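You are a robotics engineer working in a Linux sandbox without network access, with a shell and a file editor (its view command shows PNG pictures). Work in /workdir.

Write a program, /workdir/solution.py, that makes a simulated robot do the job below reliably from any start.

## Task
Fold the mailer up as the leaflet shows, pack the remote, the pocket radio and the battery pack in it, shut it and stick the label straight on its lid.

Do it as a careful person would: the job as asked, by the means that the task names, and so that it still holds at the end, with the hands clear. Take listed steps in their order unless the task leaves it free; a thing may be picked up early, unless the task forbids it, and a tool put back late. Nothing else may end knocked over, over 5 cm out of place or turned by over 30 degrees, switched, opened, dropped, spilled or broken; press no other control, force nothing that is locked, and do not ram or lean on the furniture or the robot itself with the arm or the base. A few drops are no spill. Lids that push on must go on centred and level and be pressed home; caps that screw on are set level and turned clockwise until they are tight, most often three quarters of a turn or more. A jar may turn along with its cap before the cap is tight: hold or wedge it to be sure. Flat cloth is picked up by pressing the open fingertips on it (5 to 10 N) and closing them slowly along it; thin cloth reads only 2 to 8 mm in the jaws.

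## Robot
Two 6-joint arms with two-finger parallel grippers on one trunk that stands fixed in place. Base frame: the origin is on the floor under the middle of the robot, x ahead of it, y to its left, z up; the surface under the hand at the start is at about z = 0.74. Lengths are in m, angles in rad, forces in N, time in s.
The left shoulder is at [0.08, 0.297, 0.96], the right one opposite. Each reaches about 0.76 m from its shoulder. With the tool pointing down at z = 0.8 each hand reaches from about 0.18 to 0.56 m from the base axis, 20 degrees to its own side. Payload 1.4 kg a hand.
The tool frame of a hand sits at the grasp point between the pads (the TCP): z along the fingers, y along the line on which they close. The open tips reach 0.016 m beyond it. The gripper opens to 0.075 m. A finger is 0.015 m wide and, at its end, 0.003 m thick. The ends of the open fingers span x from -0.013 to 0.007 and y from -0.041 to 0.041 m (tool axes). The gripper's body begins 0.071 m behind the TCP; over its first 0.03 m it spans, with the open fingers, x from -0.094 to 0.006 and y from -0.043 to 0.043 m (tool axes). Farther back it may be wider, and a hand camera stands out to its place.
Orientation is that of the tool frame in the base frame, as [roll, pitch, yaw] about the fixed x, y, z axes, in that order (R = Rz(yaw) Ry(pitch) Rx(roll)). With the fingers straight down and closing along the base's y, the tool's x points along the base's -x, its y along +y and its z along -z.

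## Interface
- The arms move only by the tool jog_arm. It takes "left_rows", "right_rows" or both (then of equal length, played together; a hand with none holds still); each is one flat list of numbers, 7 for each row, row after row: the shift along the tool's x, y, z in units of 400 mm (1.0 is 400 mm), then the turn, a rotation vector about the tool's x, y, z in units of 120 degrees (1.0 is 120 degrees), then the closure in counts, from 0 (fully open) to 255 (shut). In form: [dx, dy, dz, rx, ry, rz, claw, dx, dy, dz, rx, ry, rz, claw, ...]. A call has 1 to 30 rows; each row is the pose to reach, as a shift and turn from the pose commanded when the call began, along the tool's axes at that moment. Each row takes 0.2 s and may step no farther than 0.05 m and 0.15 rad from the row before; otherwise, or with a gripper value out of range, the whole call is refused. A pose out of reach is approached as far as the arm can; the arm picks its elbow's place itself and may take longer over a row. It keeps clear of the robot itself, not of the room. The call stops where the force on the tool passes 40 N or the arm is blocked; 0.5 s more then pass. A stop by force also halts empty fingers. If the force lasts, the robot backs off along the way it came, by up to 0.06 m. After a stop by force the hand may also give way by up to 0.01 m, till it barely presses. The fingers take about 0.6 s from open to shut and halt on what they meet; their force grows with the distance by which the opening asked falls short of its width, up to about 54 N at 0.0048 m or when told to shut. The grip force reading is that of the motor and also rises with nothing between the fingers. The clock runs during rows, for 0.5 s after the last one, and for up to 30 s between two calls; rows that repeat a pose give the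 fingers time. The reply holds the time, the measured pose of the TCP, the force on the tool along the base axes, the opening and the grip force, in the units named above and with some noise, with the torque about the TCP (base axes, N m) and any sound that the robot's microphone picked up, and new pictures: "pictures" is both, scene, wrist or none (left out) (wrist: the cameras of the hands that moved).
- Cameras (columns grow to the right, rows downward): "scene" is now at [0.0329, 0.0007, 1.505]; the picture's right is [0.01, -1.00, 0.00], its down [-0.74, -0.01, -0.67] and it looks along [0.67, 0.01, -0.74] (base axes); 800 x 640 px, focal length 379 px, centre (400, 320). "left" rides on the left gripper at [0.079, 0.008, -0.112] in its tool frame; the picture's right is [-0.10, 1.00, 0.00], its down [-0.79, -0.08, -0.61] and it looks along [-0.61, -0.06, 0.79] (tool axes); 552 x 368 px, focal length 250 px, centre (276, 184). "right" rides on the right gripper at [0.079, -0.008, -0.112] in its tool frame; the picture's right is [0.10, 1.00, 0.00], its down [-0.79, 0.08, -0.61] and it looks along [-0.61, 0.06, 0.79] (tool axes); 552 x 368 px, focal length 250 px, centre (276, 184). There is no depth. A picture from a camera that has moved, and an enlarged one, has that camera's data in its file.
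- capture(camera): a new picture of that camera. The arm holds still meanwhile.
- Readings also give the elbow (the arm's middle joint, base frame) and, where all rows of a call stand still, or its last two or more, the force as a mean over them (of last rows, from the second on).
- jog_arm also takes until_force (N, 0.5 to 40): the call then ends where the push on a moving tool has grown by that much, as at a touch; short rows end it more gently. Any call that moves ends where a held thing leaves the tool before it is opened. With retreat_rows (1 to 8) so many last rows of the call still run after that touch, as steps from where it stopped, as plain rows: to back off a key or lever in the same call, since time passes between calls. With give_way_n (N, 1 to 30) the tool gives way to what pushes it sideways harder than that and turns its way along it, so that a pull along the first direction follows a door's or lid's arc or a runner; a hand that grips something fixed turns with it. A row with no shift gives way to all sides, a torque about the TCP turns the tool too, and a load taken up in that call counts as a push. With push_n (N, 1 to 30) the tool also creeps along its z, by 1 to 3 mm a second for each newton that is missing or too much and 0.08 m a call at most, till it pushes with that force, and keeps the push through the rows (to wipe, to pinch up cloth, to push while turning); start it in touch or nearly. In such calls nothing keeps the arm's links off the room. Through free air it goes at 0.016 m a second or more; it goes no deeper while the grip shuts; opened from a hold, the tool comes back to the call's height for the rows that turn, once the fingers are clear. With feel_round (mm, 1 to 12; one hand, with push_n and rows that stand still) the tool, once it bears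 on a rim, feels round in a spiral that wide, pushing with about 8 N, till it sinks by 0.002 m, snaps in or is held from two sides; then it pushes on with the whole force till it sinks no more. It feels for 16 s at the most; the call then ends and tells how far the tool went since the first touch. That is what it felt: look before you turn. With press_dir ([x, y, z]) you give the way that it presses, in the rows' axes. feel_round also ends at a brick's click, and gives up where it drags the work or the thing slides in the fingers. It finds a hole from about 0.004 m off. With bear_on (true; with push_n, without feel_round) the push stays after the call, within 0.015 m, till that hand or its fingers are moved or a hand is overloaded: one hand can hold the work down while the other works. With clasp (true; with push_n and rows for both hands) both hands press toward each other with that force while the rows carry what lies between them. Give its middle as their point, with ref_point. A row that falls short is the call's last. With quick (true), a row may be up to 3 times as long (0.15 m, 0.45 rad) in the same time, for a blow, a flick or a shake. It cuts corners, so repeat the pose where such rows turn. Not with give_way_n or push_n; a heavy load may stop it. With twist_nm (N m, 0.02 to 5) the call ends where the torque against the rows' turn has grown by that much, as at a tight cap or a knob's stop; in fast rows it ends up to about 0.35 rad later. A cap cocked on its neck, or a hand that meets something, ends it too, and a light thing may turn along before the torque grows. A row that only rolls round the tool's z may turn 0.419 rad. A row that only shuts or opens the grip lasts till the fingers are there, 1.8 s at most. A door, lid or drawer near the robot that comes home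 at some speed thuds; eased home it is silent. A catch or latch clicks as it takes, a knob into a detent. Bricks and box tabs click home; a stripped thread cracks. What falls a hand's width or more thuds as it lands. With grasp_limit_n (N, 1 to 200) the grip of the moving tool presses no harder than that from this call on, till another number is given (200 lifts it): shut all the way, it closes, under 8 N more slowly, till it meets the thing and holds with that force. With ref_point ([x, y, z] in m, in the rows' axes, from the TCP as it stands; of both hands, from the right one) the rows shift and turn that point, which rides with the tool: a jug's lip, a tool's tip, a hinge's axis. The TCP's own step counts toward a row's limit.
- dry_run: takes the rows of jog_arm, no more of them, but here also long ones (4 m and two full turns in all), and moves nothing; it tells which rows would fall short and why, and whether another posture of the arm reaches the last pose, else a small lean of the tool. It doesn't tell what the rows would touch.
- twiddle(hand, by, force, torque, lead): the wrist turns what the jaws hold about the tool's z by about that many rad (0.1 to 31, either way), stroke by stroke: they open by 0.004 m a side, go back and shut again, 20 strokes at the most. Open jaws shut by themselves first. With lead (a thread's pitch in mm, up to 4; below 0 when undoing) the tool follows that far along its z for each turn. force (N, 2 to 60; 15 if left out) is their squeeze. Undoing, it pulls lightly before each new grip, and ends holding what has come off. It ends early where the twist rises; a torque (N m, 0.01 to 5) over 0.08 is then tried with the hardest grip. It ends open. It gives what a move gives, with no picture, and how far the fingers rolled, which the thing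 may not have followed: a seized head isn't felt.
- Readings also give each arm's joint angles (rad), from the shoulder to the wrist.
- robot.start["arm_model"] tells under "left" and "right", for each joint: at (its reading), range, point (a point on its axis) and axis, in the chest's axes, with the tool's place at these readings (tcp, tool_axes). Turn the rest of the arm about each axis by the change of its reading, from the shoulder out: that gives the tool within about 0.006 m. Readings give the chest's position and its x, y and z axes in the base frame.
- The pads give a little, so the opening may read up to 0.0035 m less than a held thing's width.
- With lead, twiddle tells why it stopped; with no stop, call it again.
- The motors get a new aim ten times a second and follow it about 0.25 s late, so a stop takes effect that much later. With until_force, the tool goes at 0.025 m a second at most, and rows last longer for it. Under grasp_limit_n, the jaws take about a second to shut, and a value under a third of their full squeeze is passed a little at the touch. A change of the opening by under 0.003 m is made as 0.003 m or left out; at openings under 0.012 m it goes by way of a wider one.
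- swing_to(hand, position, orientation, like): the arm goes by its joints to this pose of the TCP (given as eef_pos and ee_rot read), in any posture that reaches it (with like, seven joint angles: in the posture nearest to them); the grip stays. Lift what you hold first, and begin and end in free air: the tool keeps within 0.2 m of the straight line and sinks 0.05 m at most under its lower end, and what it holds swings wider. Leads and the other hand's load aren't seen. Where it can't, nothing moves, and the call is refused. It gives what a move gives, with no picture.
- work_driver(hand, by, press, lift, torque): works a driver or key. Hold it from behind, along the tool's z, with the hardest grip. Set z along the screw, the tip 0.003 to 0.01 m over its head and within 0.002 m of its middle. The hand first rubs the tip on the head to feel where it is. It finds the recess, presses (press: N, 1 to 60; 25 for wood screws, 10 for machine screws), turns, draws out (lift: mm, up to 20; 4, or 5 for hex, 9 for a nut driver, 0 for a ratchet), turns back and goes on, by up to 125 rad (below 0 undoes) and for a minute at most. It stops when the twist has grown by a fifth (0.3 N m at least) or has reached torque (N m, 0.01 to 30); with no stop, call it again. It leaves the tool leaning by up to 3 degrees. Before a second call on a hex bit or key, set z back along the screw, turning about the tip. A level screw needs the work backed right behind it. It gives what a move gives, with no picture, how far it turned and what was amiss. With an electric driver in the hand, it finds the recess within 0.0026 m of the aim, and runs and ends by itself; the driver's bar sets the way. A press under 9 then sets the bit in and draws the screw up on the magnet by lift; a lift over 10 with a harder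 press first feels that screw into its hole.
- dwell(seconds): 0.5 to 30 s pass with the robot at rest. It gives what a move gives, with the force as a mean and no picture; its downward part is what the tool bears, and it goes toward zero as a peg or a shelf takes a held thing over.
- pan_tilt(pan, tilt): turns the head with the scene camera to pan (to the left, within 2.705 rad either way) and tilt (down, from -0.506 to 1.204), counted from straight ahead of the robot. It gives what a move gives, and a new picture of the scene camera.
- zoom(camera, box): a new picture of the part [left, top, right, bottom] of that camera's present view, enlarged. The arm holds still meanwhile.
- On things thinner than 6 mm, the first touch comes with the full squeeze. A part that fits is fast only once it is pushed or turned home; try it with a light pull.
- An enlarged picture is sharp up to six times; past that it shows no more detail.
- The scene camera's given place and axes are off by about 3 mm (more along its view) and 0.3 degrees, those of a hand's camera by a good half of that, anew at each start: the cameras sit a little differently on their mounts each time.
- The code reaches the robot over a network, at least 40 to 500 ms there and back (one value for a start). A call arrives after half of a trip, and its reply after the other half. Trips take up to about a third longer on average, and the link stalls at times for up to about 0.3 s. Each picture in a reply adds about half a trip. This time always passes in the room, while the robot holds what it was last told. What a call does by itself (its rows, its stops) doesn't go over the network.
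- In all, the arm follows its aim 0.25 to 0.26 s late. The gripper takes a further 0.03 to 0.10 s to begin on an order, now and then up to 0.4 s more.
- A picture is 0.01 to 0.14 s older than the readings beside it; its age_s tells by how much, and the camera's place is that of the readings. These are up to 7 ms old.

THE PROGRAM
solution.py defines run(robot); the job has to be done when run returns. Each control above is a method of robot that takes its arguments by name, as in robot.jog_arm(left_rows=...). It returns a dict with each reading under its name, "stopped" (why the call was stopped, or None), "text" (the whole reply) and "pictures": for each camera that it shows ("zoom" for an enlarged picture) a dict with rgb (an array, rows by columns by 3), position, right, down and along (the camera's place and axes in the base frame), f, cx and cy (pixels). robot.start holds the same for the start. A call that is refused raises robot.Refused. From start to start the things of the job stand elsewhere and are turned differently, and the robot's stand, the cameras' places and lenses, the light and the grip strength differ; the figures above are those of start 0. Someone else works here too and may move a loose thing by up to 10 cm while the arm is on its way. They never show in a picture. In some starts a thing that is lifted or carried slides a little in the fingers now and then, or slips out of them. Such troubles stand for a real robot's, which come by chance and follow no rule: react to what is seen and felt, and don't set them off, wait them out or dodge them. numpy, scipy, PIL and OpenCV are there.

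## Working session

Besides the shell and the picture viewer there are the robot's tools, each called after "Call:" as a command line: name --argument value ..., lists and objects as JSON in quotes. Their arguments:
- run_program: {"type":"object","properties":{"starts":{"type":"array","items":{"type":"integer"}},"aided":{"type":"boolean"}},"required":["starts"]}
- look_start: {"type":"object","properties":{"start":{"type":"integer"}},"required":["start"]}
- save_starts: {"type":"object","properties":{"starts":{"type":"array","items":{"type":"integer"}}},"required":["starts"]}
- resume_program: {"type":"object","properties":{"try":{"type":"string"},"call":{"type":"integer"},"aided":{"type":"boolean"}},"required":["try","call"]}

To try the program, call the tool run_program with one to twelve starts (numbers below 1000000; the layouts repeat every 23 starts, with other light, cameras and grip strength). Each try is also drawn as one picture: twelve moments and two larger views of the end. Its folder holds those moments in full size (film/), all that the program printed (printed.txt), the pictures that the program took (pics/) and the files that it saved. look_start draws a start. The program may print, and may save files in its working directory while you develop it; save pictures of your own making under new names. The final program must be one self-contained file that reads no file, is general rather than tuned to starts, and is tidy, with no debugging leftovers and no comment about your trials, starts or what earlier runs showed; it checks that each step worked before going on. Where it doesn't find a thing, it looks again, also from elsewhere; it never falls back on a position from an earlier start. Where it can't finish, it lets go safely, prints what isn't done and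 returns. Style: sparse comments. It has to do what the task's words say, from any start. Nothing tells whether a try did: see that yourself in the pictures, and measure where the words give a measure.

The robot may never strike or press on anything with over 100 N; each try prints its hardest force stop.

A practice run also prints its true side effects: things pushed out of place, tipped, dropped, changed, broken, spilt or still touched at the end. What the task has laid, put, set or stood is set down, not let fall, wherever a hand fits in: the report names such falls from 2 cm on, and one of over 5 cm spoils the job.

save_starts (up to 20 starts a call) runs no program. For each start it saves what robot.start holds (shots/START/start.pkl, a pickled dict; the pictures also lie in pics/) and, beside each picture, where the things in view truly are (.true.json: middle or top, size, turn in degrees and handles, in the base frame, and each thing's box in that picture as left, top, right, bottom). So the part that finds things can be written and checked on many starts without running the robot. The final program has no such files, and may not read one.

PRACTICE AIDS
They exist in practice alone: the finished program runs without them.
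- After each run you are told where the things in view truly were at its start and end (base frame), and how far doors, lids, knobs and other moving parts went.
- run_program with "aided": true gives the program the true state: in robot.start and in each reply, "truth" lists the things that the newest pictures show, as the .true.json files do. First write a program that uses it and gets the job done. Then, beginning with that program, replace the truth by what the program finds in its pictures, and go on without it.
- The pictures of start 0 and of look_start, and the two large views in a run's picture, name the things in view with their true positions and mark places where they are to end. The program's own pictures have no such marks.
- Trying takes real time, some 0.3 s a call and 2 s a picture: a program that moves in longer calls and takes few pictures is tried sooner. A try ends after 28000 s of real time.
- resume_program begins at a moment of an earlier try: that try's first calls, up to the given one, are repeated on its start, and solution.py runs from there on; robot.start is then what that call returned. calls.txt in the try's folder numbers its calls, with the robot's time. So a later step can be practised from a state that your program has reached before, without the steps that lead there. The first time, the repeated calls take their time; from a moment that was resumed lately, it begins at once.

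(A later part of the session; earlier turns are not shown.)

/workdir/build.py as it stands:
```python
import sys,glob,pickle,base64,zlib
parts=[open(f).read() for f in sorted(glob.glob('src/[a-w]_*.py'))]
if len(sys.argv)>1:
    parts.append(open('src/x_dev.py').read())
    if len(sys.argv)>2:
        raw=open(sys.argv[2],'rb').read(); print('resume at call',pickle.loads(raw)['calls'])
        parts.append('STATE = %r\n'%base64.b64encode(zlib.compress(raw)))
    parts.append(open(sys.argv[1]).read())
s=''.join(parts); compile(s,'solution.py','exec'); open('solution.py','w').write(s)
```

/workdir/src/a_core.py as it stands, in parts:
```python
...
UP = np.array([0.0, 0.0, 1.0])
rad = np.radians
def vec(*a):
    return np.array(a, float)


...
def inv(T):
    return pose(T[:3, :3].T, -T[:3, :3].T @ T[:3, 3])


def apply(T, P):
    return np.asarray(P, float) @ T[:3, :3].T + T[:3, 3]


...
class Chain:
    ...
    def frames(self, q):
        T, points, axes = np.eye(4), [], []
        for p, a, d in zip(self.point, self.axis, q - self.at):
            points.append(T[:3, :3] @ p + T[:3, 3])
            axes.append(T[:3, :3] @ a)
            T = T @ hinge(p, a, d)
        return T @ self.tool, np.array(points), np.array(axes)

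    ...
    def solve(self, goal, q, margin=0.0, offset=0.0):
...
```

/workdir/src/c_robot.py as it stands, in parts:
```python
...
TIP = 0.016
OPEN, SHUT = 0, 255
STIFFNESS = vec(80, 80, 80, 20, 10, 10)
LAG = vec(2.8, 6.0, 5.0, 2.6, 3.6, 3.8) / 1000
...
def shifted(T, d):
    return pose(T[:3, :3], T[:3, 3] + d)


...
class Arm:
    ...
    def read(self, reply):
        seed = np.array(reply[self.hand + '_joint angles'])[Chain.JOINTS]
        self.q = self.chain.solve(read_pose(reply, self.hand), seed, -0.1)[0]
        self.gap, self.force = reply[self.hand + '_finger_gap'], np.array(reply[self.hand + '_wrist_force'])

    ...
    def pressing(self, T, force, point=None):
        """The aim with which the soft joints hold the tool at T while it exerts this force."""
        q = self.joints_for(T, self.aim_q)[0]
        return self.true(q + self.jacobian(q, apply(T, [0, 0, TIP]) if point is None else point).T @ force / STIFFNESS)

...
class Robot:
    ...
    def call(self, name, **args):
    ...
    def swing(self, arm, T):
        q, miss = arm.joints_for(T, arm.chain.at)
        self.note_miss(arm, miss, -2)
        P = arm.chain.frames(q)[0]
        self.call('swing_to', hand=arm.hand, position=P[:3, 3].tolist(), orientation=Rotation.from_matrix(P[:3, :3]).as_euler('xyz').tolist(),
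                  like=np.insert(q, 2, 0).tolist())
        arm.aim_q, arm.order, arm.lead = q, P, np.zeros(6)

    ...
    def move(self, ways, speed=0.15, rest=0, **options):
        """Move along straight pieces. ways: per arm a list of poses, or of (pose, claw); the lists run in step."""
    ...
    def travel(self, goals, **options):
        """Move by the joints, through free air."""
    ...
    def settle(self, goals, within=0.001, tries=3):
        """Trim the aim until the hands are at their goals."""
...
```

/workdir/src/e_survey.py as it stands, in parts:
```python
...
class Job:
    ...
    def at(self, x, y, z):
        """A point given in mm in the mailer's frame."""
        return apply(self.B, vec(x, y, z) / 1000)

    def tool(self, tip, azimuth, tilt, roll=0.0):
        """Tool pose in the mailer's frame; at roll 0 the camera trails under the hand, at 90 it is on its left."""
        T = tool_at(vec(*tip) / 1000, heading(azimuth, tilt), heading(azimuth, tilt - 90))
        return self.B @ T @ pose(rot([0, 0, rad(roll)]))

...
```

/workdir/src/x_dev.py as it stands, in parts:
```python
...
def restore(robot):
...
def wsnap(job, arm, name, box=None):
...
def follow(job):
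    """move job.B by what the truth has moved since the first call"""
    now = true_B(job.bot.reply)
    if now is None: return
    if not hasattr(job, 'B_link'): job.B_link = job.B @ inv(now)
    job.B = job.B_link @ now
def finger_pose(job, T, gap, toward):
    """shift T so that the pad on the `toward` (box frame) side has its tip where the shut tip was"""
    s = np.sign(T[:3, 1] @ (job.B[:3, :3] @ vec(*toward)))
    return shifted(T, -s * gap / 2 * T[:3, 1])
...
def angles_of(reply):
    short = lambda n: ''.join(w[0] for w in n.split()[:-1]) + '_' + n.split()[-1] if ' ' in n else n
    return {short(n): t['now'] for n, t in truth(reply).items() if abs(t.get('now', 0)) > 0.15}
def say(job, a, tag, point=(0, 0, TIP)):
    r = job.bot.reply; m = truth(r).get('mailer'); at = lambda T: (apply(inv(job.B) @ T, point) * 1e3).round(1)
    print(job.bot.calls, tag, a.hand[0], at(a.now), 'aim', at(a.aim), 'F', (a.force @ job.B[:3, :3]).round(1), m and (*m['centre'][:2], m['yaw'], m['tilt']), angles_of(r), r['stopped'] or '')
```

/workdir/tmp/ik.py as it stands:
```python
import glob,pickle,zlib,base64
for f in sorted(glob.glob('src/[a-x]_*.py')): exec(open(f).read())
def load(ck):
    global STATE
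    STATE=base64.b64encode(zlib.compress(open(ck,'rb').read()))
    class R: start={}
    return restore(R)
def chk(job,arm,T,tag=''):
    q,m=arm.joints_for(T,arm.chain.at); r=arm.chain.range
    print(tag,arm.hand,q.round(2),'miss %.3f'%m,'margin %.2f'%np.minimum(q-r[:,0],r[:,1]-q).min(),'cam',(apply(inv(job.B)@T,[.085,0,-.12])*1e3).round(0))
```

Call:
resume_program --try "006_start5" --call 21 --aided true

```text
start 5: the program ran to its end; ended at 151 s after 44 calls; force stops 0; side effects: parcel is still touched; picture: runs/013_start5/film.png
truly, at the start (base frame, m): mailer middle [0.365, -0.052, 0.741], turned -82.0 degrees; remote middle [0.586, 0.256, 0.748], turned 99.0 degrees; mailer inside top [0.369, -0.051, 0.743], turned -82.0 degrees; pocket radio middle [0.322, 0.414, 0.749], turned 83.0 degrees; battery pack middle [0.488, 0.218, 0.748], turned -44.0 degrees; label middle [0.594, -0.294, 0.815], turned -107.0 degrees; mailer front wall middle [0.27, -0.065, 0.741], turned to 0.0 degrees (shut 90.0, open 0.0); mailer right front ear middle [0.289, -0.192, 0.741], turned to -0.0 degrees (shut 90.0, open 0.0); mailer right outer wall middle [0.384, -0.186, 0.741], turned to 0.0 degrees (shut 90.0, open 0.0); mailer back wall middle [0.461, -0.038, 0.741], turned to -0.0 degrees (shut 90.0, open 0.0); mailer right wall top middle [0.389, -0.222, 0.741], turned to 0.0 degrees (shut 90.0, open 0.0); mailer left front ear middle [0.253, 0.062, 0.741], turned to -0.0 degrees (shut 90.0, open 0.0); mailer left outer wall middle [0.346, 0.083, 0.741], turned to 0.0 degrees (shut 90.0, open 0.0); mailer right back ear middle [0.477, -0.166, 0.741], turned to 0.0 degrees (shut 90.0, open 0.0); mailer right inner wall middle [0.394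, -0.257, 0.741], turned to 0.0 degrees (shut 90.0, open 0.0); mailer left wall top middle [0.341, 0.119, 0.741], turned to 0.0 degrees (shut 90.0, open 0.0)
truly, at the end (base frame, m): mailer middle [0.387, -0.035, 0.741], turned -84.0 degrees; remote middle [0.586, 0.256, 0.748], turned 99.0 degrees; mailer inside top [0.391, -0.035, 0.743], turned -84.0 degrees; pocket radio middle [0.322, 0.414, 0.749], turned 83.0 degrees; battery pack middle [0.488, 0.218, 0.748], turned -44.0 degrees; label middle [0.594, -0.294, 0.815], turned -107.0 degrees; mailer right outer wall middle [0.401, -0.17, 0.742], turned to 0.0 degrees (shut 90.0, open 0.0); mailer right wall top middle [0.405, -0.206, 0.742], turned to 0.0 degrees (shut 90.0, open 0.0); mailer right front ear middle [0.305, -0.173, 0.742], turned to 0.0 degrees (shut 90.0, open 0.0); mailer right back ear middle [0.495, -0.153, 0.742], turned to 0.0 degrees (shut 90.0, open 0.0); mailer front wall middle [0.292, -0.045, 0.742], turned to 0.0 degrees (shut 90.0, open 0.0); mailer back wall middle [0.483, -0.025, 0.741], turned to 0.0 degrees (shut 90.0, open 0.0); mailer left outer wall middle [0.374, 0.1, 0.742], turned to 0.2 degrees (shut 90.0, open 0.0); mailer right inner wall middle [0.408, -0.241, 0.742], turned to 0.0 degrees (shut 90.0, open 0.0); mailer left wall top middle [0.37, 0.136, 0.742], turned to 0.2 degrees (shut 90.0, open 0.0); mailer left inner wall middle [0.366, 0.171, 0.742], turned to 0.3 degrees (shut 90.0, open 0.0)
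truly, parts that move: mailer front wall turns from 90 (shut) to 0 (open) degrees: 0 at the start, 0 to 0.1 on the way, 0 at the end; mailer right front ear turns from 90 (shut) to 0 (open) degrees: -0 at the start, -0 to -0 on the way, 0 at the end; mailer right outer wall turns from 90 (shut) to 0 (open) degrees: 0 at the start, 0 to 0.1 on the way, 0 at the end; mailer back wall turns from 90 (shut) to 0 (open) degrees: -0 at the start, -0 to -0 on the way, 0 at the end; mailer right wall top turns from 90 (shut) to 0 (open) degrees: 0 at the start, 0 to 0 on the way, 0 at the end; mailer left front ear turns from 90 (shut) to 0 (open) degrees: -0 at the start, -0 to -0 on the way, -0 at the end; mailer left outer wall turns from 90 (shut) to 0 (open) degrees: 0 at the start, 0 to 0.2 on the way, 0.2 at the end; mailer right back ear turns from 90 (shut) to 0 (open) degrees: 0 at the start, 0 to 0 on the way, 0 at the end
1    2.9] aim [-243.   -0.    4.] F [-0.2  1.9  0.8] (0.387, -0.035, -84.0, 0) {} 
49 down l [-244.6   -2.1    1.9] aim [-245.6   -0.8   -2.2] F [ 0.1 -0.6  3.3] (0.387, -0.035, -84.0, 0) {} 
50 scoop l [-236.5   -0.5    2.6] aim [-224.9   -0.8    5.7] F [-6.9  3.1 -1.2] (0.387, -0.035, -84.0, 0) {} 
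51 scoop l [-235.9   -0.2    2.6] aim [-214.9   -0.7   10.7] F [-7.9  1.4 -0.2] (0.387, -0.035, -84.0, 0) {} 
52 top 15 l [-220.6   -2.6   23.1] aim [-211.2   -0.    29. ] F [-0.4 -0.6 -1.1] (0.387, -0.035, -84.0, 0) {'li_wall': 0.3, 'lw_top': 0.2, 'lo_wall': 0.2} 
53 back 5 l [-218.2   -0.9    7.3] aim [-214.6   -0.     9.8] F [ 1.3 -0.2  1.1] (0.387, -0.035, -84.0, 0) {'li_wall': 0.3, 'lw_top': 0.2, 'lo_wall': 0.2} 
54 top 30 l [-201.6    1.3   55.4] aim [-200.   -0.   56.] F [-0.9 -1.2 -1.7] (0.387, -0.035, -84.0, 0) {'lw_top': 0.2, 'li_wall': 0.3, 'lo_wall': 0.2} 
55 back 5 l [-215.    -1.6    8.6] aim [-214.6   -0.     9.8] F [ 0.3 -0.2  1.4] (0.387, -0.035, -84.0, 0) {'li_wall': 0.3, 'lw_top': 0.2, 'lo_wall': 0.2} 
56 top 45 l [-179.5   -0.4   79.2] aim [-182.2    0.    79.2] F [ 0.1  1.7 -2.2] (0.387, -0.035, -84.0, 0) {'lw_top': 0.2, 'lo_wall': 0.2, 'li_wall': 0.3} 
57 back 5 l [-216.2   -2.     8.7] aim [-214.6    0.     9.8] F [ 1.2 -3.5  2.3] (0.387, -0.035, -84.0, 0) {'li_wall': 0.3, 'lw_top': 0.2, 'lo_wall': 0.2} 
58 top 60 l [-159.9   -0.7   96.9] aim [-159.    0.   97.] F [ 0.7  1.  -0.5] (0.387, -0.035, -84.0, 0) {'lo_wall': 0.2, 'lw_top': 0.2, 'li_wall': 0.3} 
59 back 5 l [-215.4   -2.3    9.1] aim [-214.6    0.     9.8] F [ 1.1 -0.   1.4] (0.387, -0.035, -84.0, 0) {'li_wall': 0.3, 'lw_top': 0.2, 'lo_wall': 0.2} 
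60 top 90 l [-102.    -1.2  112.9] aim [-103.    0.  112.] F [-1.5 -0.7 -0.9] (0.387, -0.035, -84.0, 0) {'lo_wall': 0.2, 'lw_top': 0.2} 
61 back 35 l [-195.3   -0.5   64.1] aim [-194.7    0.    64.2] F [ 1.5 -0.4  2.6] (0.387, -0.035, -84.0, 0) {'lw_top': 0.2, 'li_wall': 0.3, 'lo_wall': 0.2} 
62 top 120 l [-47.1  -0.8  96.2] aim [-47.  -0.  97.] F [-4.1 -5.7  0.7] (0.387, -0.035, -84.0, 0) {'lo_wall': 0.2} 
63 back 65 l [-151.     0.7  101.2] aim [-150.3    0.   101.5] F [1.1 1.9 0.5] (0.387, -0.035, -84.0, 0) {'lo_wall': 0.2, 'lw_top': 0.2, 'li_wall': 0.3} 
64 later l [-150.6   -0.3  101. ] aim [-150.3    0.   101.5] F [ 0.   0.3 -0.2] (0.387, -0.035, -84.0, 0) {'lo_wall': 0.2, 'lw_top': 0.2, 'li_wall': 0.3} 
SNAP 0 side
   TRUE ([0.387, -0.035, 0.741], -84.0, 0) {'left outer wall': 0.2, 'left wall top': 0.2, 'left inner wall': 0.3}
```

```bash
cd /workdir; cut -c1-200 runs/013_start5/printed.txt | head -18
```

```text
24 press r [ 1.5 15.5  2.9] aim [ 4.4 13.6 -8.9] F [ 1.2 -2.5  6.1] (0.365, -0.052, -82.0, 0) {} 
25 slid r [-20.4  60.7   3.2] aim [-22.3  71.1  -8.3] F [  5.6 -10.3   4.3] (0.387, -0.035, -84.0, 0) {} 
26 up r [-9.5 36.  33.6] aim [-7.9 36.3 33.2] F [ 0.3  0.4 -2.5] (0.387, -0.035, -84.0, 0) {} 
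28 hold r [62.9 -6.7  2.8] aim [ 94.9 -47.9 -42. ] F [ 0.3  1.8 22.6] (0.387, -0.035, -84.0, 0) {} 
34 down l [ -66.8 -137.9    0.4] aim [ -67.  -138.3   -3.7] F [-4.2  0.2  3.9] (0.387, -0.035, -84.0, 0) {} 
35 touch l [ -62.8 -114.1    7.6] aim [ -64.8 -114.8    5.1] F [-2.  -1.3  1.4] (0.387, -0.035, -84.0, 0) {} 
36 push l [-64.6 -82.1  19.6] aim [-65.1 -81.4  20. ] F [ 1.3 -0.8 -0.8] (0.387, -0.035, -84.0, 0) {} 
37 lift l [-63.9 -79.   29.5] aim [-63.7 -79.2  29.7] F [ 0.5  0.1 -1.6] (0.387, -0.035, -84.0, 0) {} 
38 lift l [-62.7 -75.4  41.5] aim [-63.3 -76.2  41. ] F [-4.9 -2.4 -0.2] (0.387, -0.035, -84.0, 0) {} 
39 lift l [-62.6 -69.1  56.7] aim [-64.  -69.3  56.5] F [ 0.7 -0.5 -1.8] (0.387, -0.035, -84.0, 0) {} 
40 off l [ -67.5 -141.    29.4] aim [ -65. -140.   30.] F [0.7 1.2 1.5] (0.387, -0.035, -84.0, 0) {} 
45 down l [-246.5    0.6    1.9] aim [-248.5   -1.1   -3.4] F [ 1.  -1.7  5.2] (0.387, -0.035, -84.0, 0) {} 
46 push l [-224.5   -3.     8.1] aim [-224.5   -2.1    8.8] F [-1.1  1.3 -1.1] (0.387, -0.035, -84.0, 0) {} 
47 lift l [-222.9   -4.2   20.9] aim [-222.8   -1.7   21.9] F [-0.1  0.3 -1.8] (0.387, -0.035, -84.0, 0) {} 
48 lower l [-243.7   -2.1    2.9] aim [-243.   -0.    4.] F [-0.2  1.9  0.8] (0.387, -0.035, -84.0, 0) {} 
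49 down l [-244.6   -2.1    1.9] aim [-245.6   -0.8   -2.2] F [ 0.1 -0.6  3.3] (0.387, -0.035, -84.0, 0) {} 
50 scoop l [-236.5   -0.5    2.6] aim [-224.9   -0.8    5.7] F [-6.9  3.1 -1.2] (0.387, -0.035, -84.0, 0) {} 
51 scoop l [-235.9   -0.2    2.6] aim [-214.9   -0.7   10.7] F [-7.9  1.4 -0.2] (0.387, -0.035, -84.0, 0) {} 
```

```bash
cd /workdir && cat > tmp/t7.py <<'E'
exec(open('tmp/ik.py').read())
job=load('runs/006_start5/ck_ready.pkl')
log=pickle.load(open('runs/013_start5/log.pkl','rb'))
for a in job.bot.arms:
  D=[]; c=a.chain
  for r in log[2:]:
    d=r[a.hand]; q=d['q']; qc=c.solve(d['order'],q,-0.1)[0]
    T,P,A=c.frames(q); J=np.vstack([np.cross(A,T[:3,3]-P).T,A.T])
    tau=J.T@np.r_[d['F'],d['M']]
    D.append((q-qc,tau))
    if r['n'] in (24,25,28,29,30) and a.hand=='right' or r['n'] in (34,37,38,45,50,51,56,57) and a.hand=='left': print(r['n'],((q-qc)*1e3).round(0),tau.round(2),d['F'],d['M'])
  D=np.array(D)
  print([ (round(np.polyfit(D[:,0,j],D[:,1,j],1)[0],1),round(np.corrcoef(D[:,0,j],D[:,1,j])[0,1],2)) for j in range(6)])
E
python3 tmp/t7.py | sed 's/np.float64//g'
```

```text
34 [  1. -19.  -2.   7.   8.  -6.] [-0.89 -0.53  0.91  0.95  0.34  0.  ] [-0.3  4.2  3.9] [-0.11, 0.19, 0.04]
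37 [ 1.  7.  3. -0. -6.  4.] [ 0.07  0.43  0.07 -0.16 -0.2   0.06] [ 0.2 -0.5 -1.6] [-0.05, 0.0, 0.01]
38 [-0.  9. -4.  5. -8.  3.] [-0.53  0.85  1.99  1.13 -0.08  0.16] [-2.9  4.6 -0.2] [-0.09, 0.12, 0.03]
45 [  1. -15. -11.  13. -15.  12.] [ 0.6  -1.23 -0.02  0.49 -0.59  0.11] [-1.6 -1.2  5.2] [0.16, -0.05, -0.06]
50 [-22.   1.   3.  10.  37. -13.] [-2.41 -0.12 -0.81 -0.54  1.03 -0.33] [ 2.3  7.2 -1.2] [0.05, -0.04, -0.07]
51 [-30.   4.   0.  24.  75. -26.] [-2.45 -0.03 -0.15 -0.1   1.21 -0.34] [ 0.5  8.  -0.2] [0.22, -0.02, -0.07]
56 [  3.   6.   8. -13.  -6.   7.] [-0.33  0.4  -0.26 -0.45  0.33 -0.13] [ 1.7  0.1 -2.2] [-0.03, -0.11, 0.01]
57 [ 1. -8.  3. -0.  8.  4.] [ 0.86  0.    1.05  0.79 -0.46  0.24] [-3.3 -1.6  2.3] [0.05, 0.11, 0.08]
[((-0.2), (-0.11)), ((1.9), (0.35)), ((25.4), (0.5)), ((-1.8), (-0.47)), ((1.6), (0.26)), ((0.0), (0.01))]
24 [ -1. -34.  -7.  18. -11.  -0.] [ 0.11 -1.91 -0.2   0.82 -0.16 -0.05] [-2.3 -1.5  6.1] [0.08, -0.03, 0.0]
25 [  3. -26.   3.  56. -19. -11.] [ 0.24  0.4   2.8   2.94 -0.13 -0.39] [-9.4 -7.   4.3] [0.09, 0.01, 0.1]
28 [   3. -100.  -51.  -29. -101.    2.] [-0.36 -8.41 -5.24 -0.99 -0.95 -0.05] [ 1.8 -0.1 22.6] [-0.06, 0.13, 0.03]
29 [   3. -100.  -50.  -34. -103.    2.] [-0.19 -7.75 -4.14 -0.42 -1.    0.07] [-0.5 -0.9 22.1] [-0.04, 0.14, 0.01]
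30 [   3. -100.  -51.  -34. -103.    2.] [ 0.04 -8.3  -4.75 -0.7  -1.23  0.02] [ 0.1  0.1 23. ] [0.04, 0.15, 0.03]
[((58.7), (0.73)), ((90.6), (0.98)), ((87.2), (0.93)), ((22.8), (0.87)), ((9.7), (0.95)), ((9.6), (0.85))]
```

```bash
cd /workdir && cat > tmp/t9.py <<'E'
exec(open('tmp/ik.py').read())
job=load('runs/006_start5/ck_ready.pkl')
log=pickle.load(open('runs/013_start5/log.pkl','rb'))
for n,a,pt in ((25,job.right,(0,0,.016)),(28,job.right,(0,0,.016)),(50,job.left,(0,.0375,.016)),(51,job.left,(0,.0375,.016)),(51,job.left,(0,-.0375,.016))):
    d=[r for r in log if r['n']==n][0][a.hand]; c=a.chain; q=d['q']; dq=q-c.solve(d['order'],q,-0.1)[0]
    T,P,A=c.frames(q); J=np.cross(A,apply(T,pt)-P).T
    for k4 in (10,20,40):
        kp=vec(80,80,80,k4,10,10); w=1/vec(.004,.008,.008,.005,.005,.005)
        F,res=np.linalg.lstsq((J/kp).T*w[:,None],dq*w,rcond=None)[:2]; print(n,k4,F.round(1),res.round(1),d['F'])
E
python3 tmp/t9.py
```

```text
25 10 [-1.5 -0.5  4.7] [4.6] [-9.4 -7.   4.3]
25 20 [-3.1 -1.8  6.1] [0.8] [-9.4 -7.   4.3]
25 40 [-5.9 -3.9  8.5] [2.1] [-9.4 -7.   4.3]
28 10 [-1.3 -1.7 21.3] [5.] [ 1.8 -0.1 22.6]
28 20 [-0.3 -0.9 20.4] [4.] [ 1.8 -0.1 22.6]
28 40 [ 0.9  0.1 19.3] [7.6] [ 1.8 -0.1 22.6]
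50 10 [-0.   4.4  2.6] [5.8] [ 2.3  7.2 -1.2]
50 20 [-0.3  4.6  2.8] [6.1] [ 2.3  7.2 -1.2]
50 40 [-0.7  4.8  3.1] [6.9] [ 2.3  7.2 -1.2]
51 10 [-0.5  6.6  2.5] [9.8] [ 0.5  8.  -0.2]
51 20 [-1.2  7.   3. ] [12.6] [ 0.5  8.  -0.2]
51 40 [-1.8  7.4  3.5] [18.7] [ 0.5  8.  -0.2]
51 10 [-1.1  8.2  0.8] [0.6] [ 0.5  8.  -0.2]
51 20 [-2.   8.7  1.2] [2.5] [ 0.5  8.  -0.2]
51 40 [-2.6  9.   1.4] [8.8] [ 0.5  8.  -0.2]
```

```bash
cd /workdir && sed -i 's/STIFFNESS = vec(80, 80, 80, 20, 10, 10)/STIFFNESS = vec(80, 80, 80, 15, 10, 10)/' src/c_robot.py && cat > tmp/e12.py <<'E'
def run(robot):
    job=restore(robot)
    bot,L,R=job.bot,job.left,job.right
    W=lambda *f: job.B[:3,:3]@vec(*f)
    H=job.tool((60,0,5),180,35,0)
    bot.swing(R,shifted(H,0.045*UP)); follow(job)
    bot.move({R:[(shifted(H,0.007*UP),SHUT)]})
    bot.move({R:R.pressing(H,W(0,0,-20))},speed=0.05); say(job,R,'hold'); follow(job)
    tilt=18
    def g(x,z,N=0,V=0):
        T=job.tool((x,0,z),0,tilt,-90); P=finger_pose(job,T,0.075,(-1,0,-1))
        return L.pressing(P,W(N,0,V),apply(T,[0,0,TIP]))
    pt=apply(inv(g(0,0)),job.at(0,0,0))
    bot.swing(L,g(-245,50)); bot.move({L:(g(-245,9),OPEN)}); bot.settle({L:g(-245,9)})
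    bot.move({L:g(-245,0,0,-2)},speed=0.03); say(job,L,'down',pt)
    bot.move({L:[g(-237,0,1.5,-1.5),g(-237,0,4,-1)]},speed=0.05); say(job,L,'push',pt)
    bot.move({L:g(-237,12,4,1)},speed=0.04); say(job,L,'lift',pt)
    bot.move({L:[g(-237,5,3),g(-237,4,1),g(-246,4)]},speed=0.03); say(job,L,'lower',pt)
    tilt=45; bot.move({L:g(-248,10)}); pt=apply(inv(g(0,0)),job.at(0,0,0)); bot.settle({L:g(-245,9)})
    bot.move({L:g(-245,1.5,0,-2)},speed=0.03); say(job,L,'down',pt)
    bot.move({L:[g(-237,1.5,1,-1),g(-230,2,2,0)]},speed=0.03); say(job,L,'scoop',pt)
    bot.move({L:g(-220,8,1.5)},speed=0.03); say(job,L,'scoop',pt)
    arc=lambda a,r=112: g(-103-r*np.cos(rad(a)),r*np.sin(rad(a)))
    a0=5
    if angles_of(bot.reply).get('lo_wall',9)>1.5:
      for top in (15,30,45,60,90,120):
        bot.move({L:[arc(a) for a in np.linspace(a0,top,5)[1:]]},speed=0.1); say(job,L,f'top {top}',pt)
        a0=max(5,top-55)
        bot.move({L:[arc(a) for a in np.linspace(top,a0,5)[1:]]},speed=0.1); say(job,L,f'back {a0}',pt)
      bot.call('dwell',seconds=15); say(job,L,'later',pt)
    wsnap(job,L,'side')
    bot.move({L:[g(-240,100),g(-240,170)]})
    def f(y,z,N=0,V=0):
        T=job.tool((-65,y,z),90,12,90); P=finger_pose(job,T,0.075,(0,-1,-1))
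        return L.pressing(P,W(0,N,V),apply(T,[0,0,TIP]))
    pt=apply(inv(f(0,0)),job.at(-65,0,0))
    bot.travel({L:f(-136,170)}); bot.move({L:(f(-136,8),OPEN)}); bot.settle({L:f(-136,8)})
    bot.move({L:f(-136,-1)},speed=0.03); say(job,L,'down',pt)
    bot.move({L:[f(-128,-1,0.5,-1),f(-128,-1,2,-1)]},speed=0.03); say(job,L,'touch',pt)
    bot.move({L:f(-128,-1,8,0),R:R.pressing(H,W(0,-4,-20))},speed=0.05); say(job,L,'push',pt)
    bot.move({L:f(-128,6,8,2)},speed=0.05); say(job,L,'lift',pt)
    bot.move({L:f(-126,15,8,3)},speed=0.05); say(job,L,'lift',pt)
    bot.move({L:f(-119,30,8,2)},speed=0.05); say(job,L,'lift',pt)
    bot.move({L:f(-140,30),R:R.pressing(H,W(0,0,-20))},speed=0.05); say(job,L,'off',pt)
E
python3 build.py tmp/e12.py runs/006_start5/ck_ready.pkl && python3 tmp/fake.py 2>&1 | cut -c1-200 | grep -v "F \["
```

```text
resume at call 21
   call 22 swing [269.43   0.1   71.44   0.16 473.96  96.74]
   call 25 swing [ 77.01   0.1  -15.54   0.76 213.21  70.84]
SNAP 0 side
   TRUE None {}
   call 67 rows 7 zbody L 60 R -17  jmargin L 0.79 R 0.75 clear [32.  5.] <<<<<<
sim time 91.10000000000001
```

Call:
resume_program --try "006_start5" --call 21 --aided true

```text
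start 5: the program ran to its end; ended at 146 s after 45 calls; force stops 0; side effects: parcel is still touched; picture: runs/014_start5/film.png
truly, at the start (base frame, m): mailer middle [0.365, -0.052, 0.741], turned -82.0 degrees; remote middle [0.586, 0.256, 0.748], turned 99.0 degrees; mailer inside top [0.369, -0.051, 0.743], turned -82.0 degrees; pocket radio middle [0.322, 0.414, 0.749], turned 83.0 degrees; battery pack middle [0.488, 0.218, 0.748], turned -44.0 degrees; label middle [0.594, -0.294, 0.815], turned -107.0 degrees; mailer front wall middle [0.27, -0.065, 0.741], turned to 0.0 degrees (shut 90.0, open 0.0); mailer right front ear middle [0.289, -0.192, 0.741], turned to -0.0 degrees (shut 90.0, open 0.0); mailer right outer wall middle [0.384, -0.186, 0.741], turned to 0.0 degrees (shut 90.0, open 0.0); mailer back wall middle [0.461, -0.038, 0.741], turned to -0.0 degrees (shut 90.0, open 0.0); mailer right wall top middle [0.389, -0.222, 0.741], turned to 0.0 degrees (shut 90.0, open 0.0); mailer left front ear middle [0.253, 0.062, 0.741], turned to -0.0 degrees (shut 90.0, open 0.0); mailer left outer wall middle [0.346, 0.083, 0.741], turned to 0.0 degrees (shut 90.0, open 0.0); mailer right back ear middle [0.477, -0.166, 0.741], turned to 0.0 degrees (shut 90.0, open 0.0); mailer right inner wall middle [0.394, -0.257, 0.741], turned to 0.0 degrees (shut 90.0, open 0.0); mailer left wall top middle [0.341, 0.119, 0.741], turned to 0.0 degrees (shut 90.0, open 0.0)
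truly, at the end (base frame, m): mailer middle [0.374, -0.049, 0.741], turned -87.0 degrees; remote middle [0.586, 0.256, 0.748], turned 99.0 degrees; mailer inside top [0.378, -0.048, 0.743], turned -87.0 degrees; pocket radio middle [0.322, 0.414, 0.749], turned 83.0 degrees; battery pack middle [0.488, 0.218, 0.748], turned -44.0 degrees; label middle [0.594, -0.294, 0.815], turned -107.0 degrees; mailer right outer wall middle [0.382, -0.184, 0.741], turned to 0.0 degrees (shut 90.0, open 0.0); mailer front wall middle [0.278, -0.054, 0.746], turned to 7.9 degrees (shut 90.0, open 0.0); mailer left front ear middle [0.272, 0.075, 0.746], turned to -0.0 degrees (shut 90.0, open 0.0); mailer right wall top middle [0.384, -0.22, 0.742], turned to -0.0 degrees (shut 90.0, open 0.0); mailer right front ear middle [0.286, -0.182, 0.746], turned to 0.0 degrees (shut 90.0, open 0.0); mailer right back ear middle [0.476, -0.172, 0.742], turned to 0.1 degrees (shut 90.0, open 0.0); mailer back wall middle [0.471, -0.043, 0.741], turned to 0.0 degrees (shut 90.0, open 0.0); mailer right inner wall middle [0.386, -0.255, 0.742], turned to -0.0 degrees (shut 90.0, open 0.0); mailer left outer wall middle [0.367, 0.074, 0.768], turned to 53.7 degrees (shut 90.0, open 0.0); mailer left wall top middle [0.366, 0.095, 0.797], turned to 1.2 degrees (shut 90.0, open 0.0)
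truly, parts that move: mailer front wall turns from 90 (shut) to 0 (open) degrees: 0 at the start, 0 to 27.9 on the way, 7.9 at the end; mailer right front ear turns from 90 (shut) to 0 (open) degrees: -0 at the start, -0 to -0 on the way, 0 at the end; mailer right outer wall turns from 90 (shut) to 0 (open) degrees: 0 at the start, 0 to 0 on the way, 0 at the end; mailer back wall turns from 90 (shut) to 0 (open) degrees: -0 at the start, -0 to -0 on the way, 0 at the end; mailer right wall top turns from 90 (shut) to 0 (open) degrees: 0 at the start, 0 to 0 on the way, -0 at the end; mailer left front ear turns from 90 (shut) to 0 (open) degrees: -0 at the start, -0 to -0 on the way, -0 at the end; mailer left outer wall turns from 90 (shut) to 0 (open) degrees: 0 at the start, 0 to 117.4 on the way, 53.7 at the end; mailer right back ear turns from 90 (shut) to 0 (open) degrees: 0 at the start, 0 to 0.1 on the way, 0.1 at the end
.6    0.     9.8] F [ 1.1 -3.4  3. ] (0.365, -0.052, -82.0, 0) {'li_wall': 1.3, 'lw_top': 1.3, 'lo_wall': 12.8} 
46 top 60 l [-162.2   -0.3   94.6] aim [-159.    0.   97.] F [-1.1  2.  -2.9] (0.365, -0.052, -82.0, 0) {'li_wall': 5.4, 'lw_top': 6.2, 'lo_wall': 53.7} 
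47 back 5 l [-214.9   -2.1    8. ] aim [-214.6    0.     9.8] F [-0.   1.2  0.9] (0.365, -0.052, -82.0, 0) {'li_wall': 1.3, 'lw_top': 1.3, 'lo_wall': 22.7} 
48 top 90 l [-105.5   -0.1  110.1] aim [-103.    0.  112.] F [-2.1 -1.6  0.3] (0.365, -0.052, -82.0, 0) {'li_wall': 4.0, 'lw_top': 5.0, 'lo_wall': 85.7} 
49 back 35 l [-196.     0.2   62.5] aim [-194.7    0.    64.2] F [ 0.6 -1.2  2.4] (0.365, -0.052, -82.0, 0) {'li_wall': 1.4, 'lw_top': 1.3, 'lo_wall': 39.2} 
50 top 120 l [-50.5  -1.4  94.4] aim [-47.   0.  97.] F [-5.  -4.   2.1] (0.365, -0.052, -82.0, 0) {'li_wall': 2.8, 'lw_top': 3.6, 'lo_wall': 117.4} 
51 back 65 l [-150.6   -0.2  100.3] aim [-150.3    0.   101.5] F [1.  1.4 0. ] (0.365, -0.052, -82.0, 0) {'li_wall': 1.8, 'lw_top': 1.8, 'lo_wall': 64.2} 
52 later l [-150.8   -0.6  100.3] aim [-150.3    0.   101.5] F [ 1.1  0.9 -1.2] (0.365, -0.052, -82.0, 0) {'li_wall': 1.7, 'lw_top': 1.8, 'lo_wall': 64.0} 
SNAP 0 side
   TRUE ([0.365, -0.052, 0.741], -82.0, 0) {'left inner wall': 1.7, 'left wall top': 1.8, 'left outer wall': 64.0}
  ! 55 jog_arm ['left hand out of reach, approached as far as the arm can: row 17 (row 17: the arm would meet the other arm; short by 0.003 m and 0.035 rad)']
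60 down l [ -66.6 -136.2   -1.6] aim [ -65. -136.   -1.] F [-0.2 -0.3  0.9] (0.365, -0.052, -82.0, 0) {'lo_wall': 56.4, 'lw_top': 1.4} 
61 touch l [ -64.6 -126.8   -2.4] aim [ -65.  -117.9   -1.2] F [-0.8 -3.8  0.3] (0.365, -0.052, -82.0, 0) {'lo_wall': 56.4, 'lw_top': 1.4} 
62 push l [ -63.6 -125.3   -2.2] aim [-62.4 -85.8   7.4] F [ 0.8 -8.2 -2.6] (0.365, -0.052, -82.0, 0) {'lo_wall': 56.4, 'lw_top': 1.4} 
63 lift l [ -67.8 -119.8    6.3] aim [-61.1 -85.   18.2] F [ 3.7 -5.1 -3.3] (0.368, -0.051, -84.0, 0) {'f_wall': 6.9, 'lo_wall': 54.6, 'lw_top': 1.2} 
64 lift l [ -73.7 -111.4   15.7] aim [-60.7 -82.5  29.2] F [ 3.4 -2.  -4.4] (0.373, -0.049, -86.0, 0) {'f_wall': 15.0, 'lo_wall': 53.7, 'lw_top': 1.2} 
65 lift l [ -74.9 -104.6   29.5] aim [-61.9 -75.9  42.5] F [-0.7 -5.5 -6.1] (0.374, -0.049, -87.0, 0) {'f_wall': 27.9, 'lo_wall': 53.7, 'lw_top': 1.2} 
66 off l [ -66.8 -140.6   29.8] aim [ -65. -140.   30.] F [-5.3 -1.9  0.6] (0.374, -0.049, -87.0, 0) {'f_wall': 7.9, 'lo_wall': 53.7, 'lw_top': 1.2}
```

```bash
cd /workdir; cut -c1-200 runs/014_start5/printed.txt | head -16
```

```text
24 hold r [64.7 -8.2  3.8] aim [ 92.1 -48.1 -36.3] F [ 0.1 -0.5 23.2] (0.365, -0.052, -82.0, 0) {} 
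29 down l [-247.3   -2.8    0.3] aim [-247.    -0.9   -2.8] F [-0.9 -1.1  5.3] (0.365, -0.052, -82.0, 0) {} 
30 push l [-236.9   -1.5    0.8] aim [-218.8    2.7    3.7] F [-4.   0.9  0.2] (0.365, -0.052, -82.0, 0) {} 
31 lift l [-236.    -1.6   13.7] aim [-216.9    3.2   18.7] F [-5.3 -1.5 -1.2] (0.365, -0.052, -82.0, 0) {'li_wall': 2.1, 'lw_top': 2.4, 'lo_wall': 3.3} 
32 lower l [-248.1   -1.6    3.2] aim [-246.   -0.    4.] F [ 1.6  1.4 -2. ] (0.365, -0.052, -82.0, 0) {'li_wall': 1.2, 'lw_top': 1.1, 'lo_wall': 0.4} 
37 down l [-246.8   -3.3    1.8] aim [-248.6   -0.5   -3. ] F [-1.6 -2.   4.2] (0.365, -0.052, -82.0, 0) {'li_wall': 1.2, 'lw_top': 1.1, 'lo_wall': 0.4} 
38 scoop l [-231.    -1.3    2.8] aim [-223.8   -0.3    5.7] F [-2.9 -1.5  0.7] (0.365, -0.052, -82.0, 0) {'li_wall': 1.3, 'lw_top': 1.4, 'lo_wall': 2.6} 
39 scoop l [-226.5   -1.9    4.4] aim [-215.3   -0.1   10.8] F [-4.   0.8 -2.3] (0.365, -0.052, -82.0, 0) {'li_wall': 2.4, 'lw_top': 2.7, 'lo_wall': 3.9} 
40 top 15 l [-220.3   -1.3   23.2] aim [-211.2   -0.    29. ] F [-1.4 -0.1 -1.6] (0.365, -0.052, -82.0, 0) {'li_wall': 5.7, 'lw_top': 6.3, 'lo_wall': 9.6} 
41 back 5 l [-224.4   -1.7    3.9] aim [-214.6   -0.     9.8] F [-0.6  2.8  0.8] (0.365, -0.052, -82.0, 0) {'li_wall': 4.2, 'lw_top': 4.3, 'lo_wall': 3.2} 
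42 top 30 l [-207.7   -1.6   50.2] aim [-200.   -0.   56.] F [-2.2 -1.8 -2. ] (0.365, -0.052, -82.0, 0) {'li_wall': 9.9, 'lw_top': 10.8, 'lo_wall': 18.2} 
43 back 5 l [-223.5   -2.9    4.1] aim [-214.6   -0.     9.7] F [-2.  -1.   2.4] (0.365, -0.052, -82.0, 0) {'li_wall': 2.7, 'lw_top': 2.7, 'lo_wall': 5.1} 
44 top 45 l [-188.7   -2.6   75.3] aim [-182.2    0.    79.2] F [-2.2 -1.3 -1.8] (0.365, -0.052, -82.0, 0) {'li_wall': 8.1, 'lw_top': 9.5, 'lo_wall': 34.1} 
45 back 5 l [-215.7   -1.8    8.4] aim [-214.6    0.     9.8] F [ 1.1 -3.4  3. ] (0.365, -0.052, -82.0, 0) {'li_wall': 1.3, 'lw_top': 1.3, 'lo_wall': 12.8} 
46 top 60 l [-162.2   -0.3   94.6] aim [-159.    0.   97.] F [-1.1  2.  -2.9] (0.365, -0.052, -82.0, 0) {'li_wall': 5.4, 'lw_top': 6.2, 'lo_wall': 53.7} 
47 back 5 l [-214.9   -2.1    8. ] aim [-214.6    0.     9.8] F [-0.   1.2  0.9] (0.365, -0.052, -82.0, 0) {'li_wall': 1.3, 'lw_top': 1.3, 'lo_wall': 22.7} 
```

```bash
cd /workdir; ls; wc -l src/*.py; cat build.py
```

```text
build.py
pics
runs
shots
solution.py
src
start0
tmp
  103 src/a_core.py
  101 src/b_model.py
  293 src/c_robot.py
  135 src/d_see.py
   95 src/e_survey.py
   90 src/x_dev.py
  817 total
import sys,glob,pickle,base64,zlib
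parts=[open(f).read() for f in sorted(glob.glob('src/[a-w]_*.py'))]
if len(sys.argv)>1:
    parts.append(open('src/x_dev.py').read())
    if len(sys.argv)>2:
        raw=open(sys.argv[2],'rb').read(); print('resume at call',pickle.loads(raw)['calls'])
        parts.append('STATE = %r\n'%base64.b64encode(zlib.compress(raw)))
    parts.append(open(sys.argv[1]).read())
s=''.join(parts); compile(s,'solution.py','exec'); open('solution.py','w').write(s)
```

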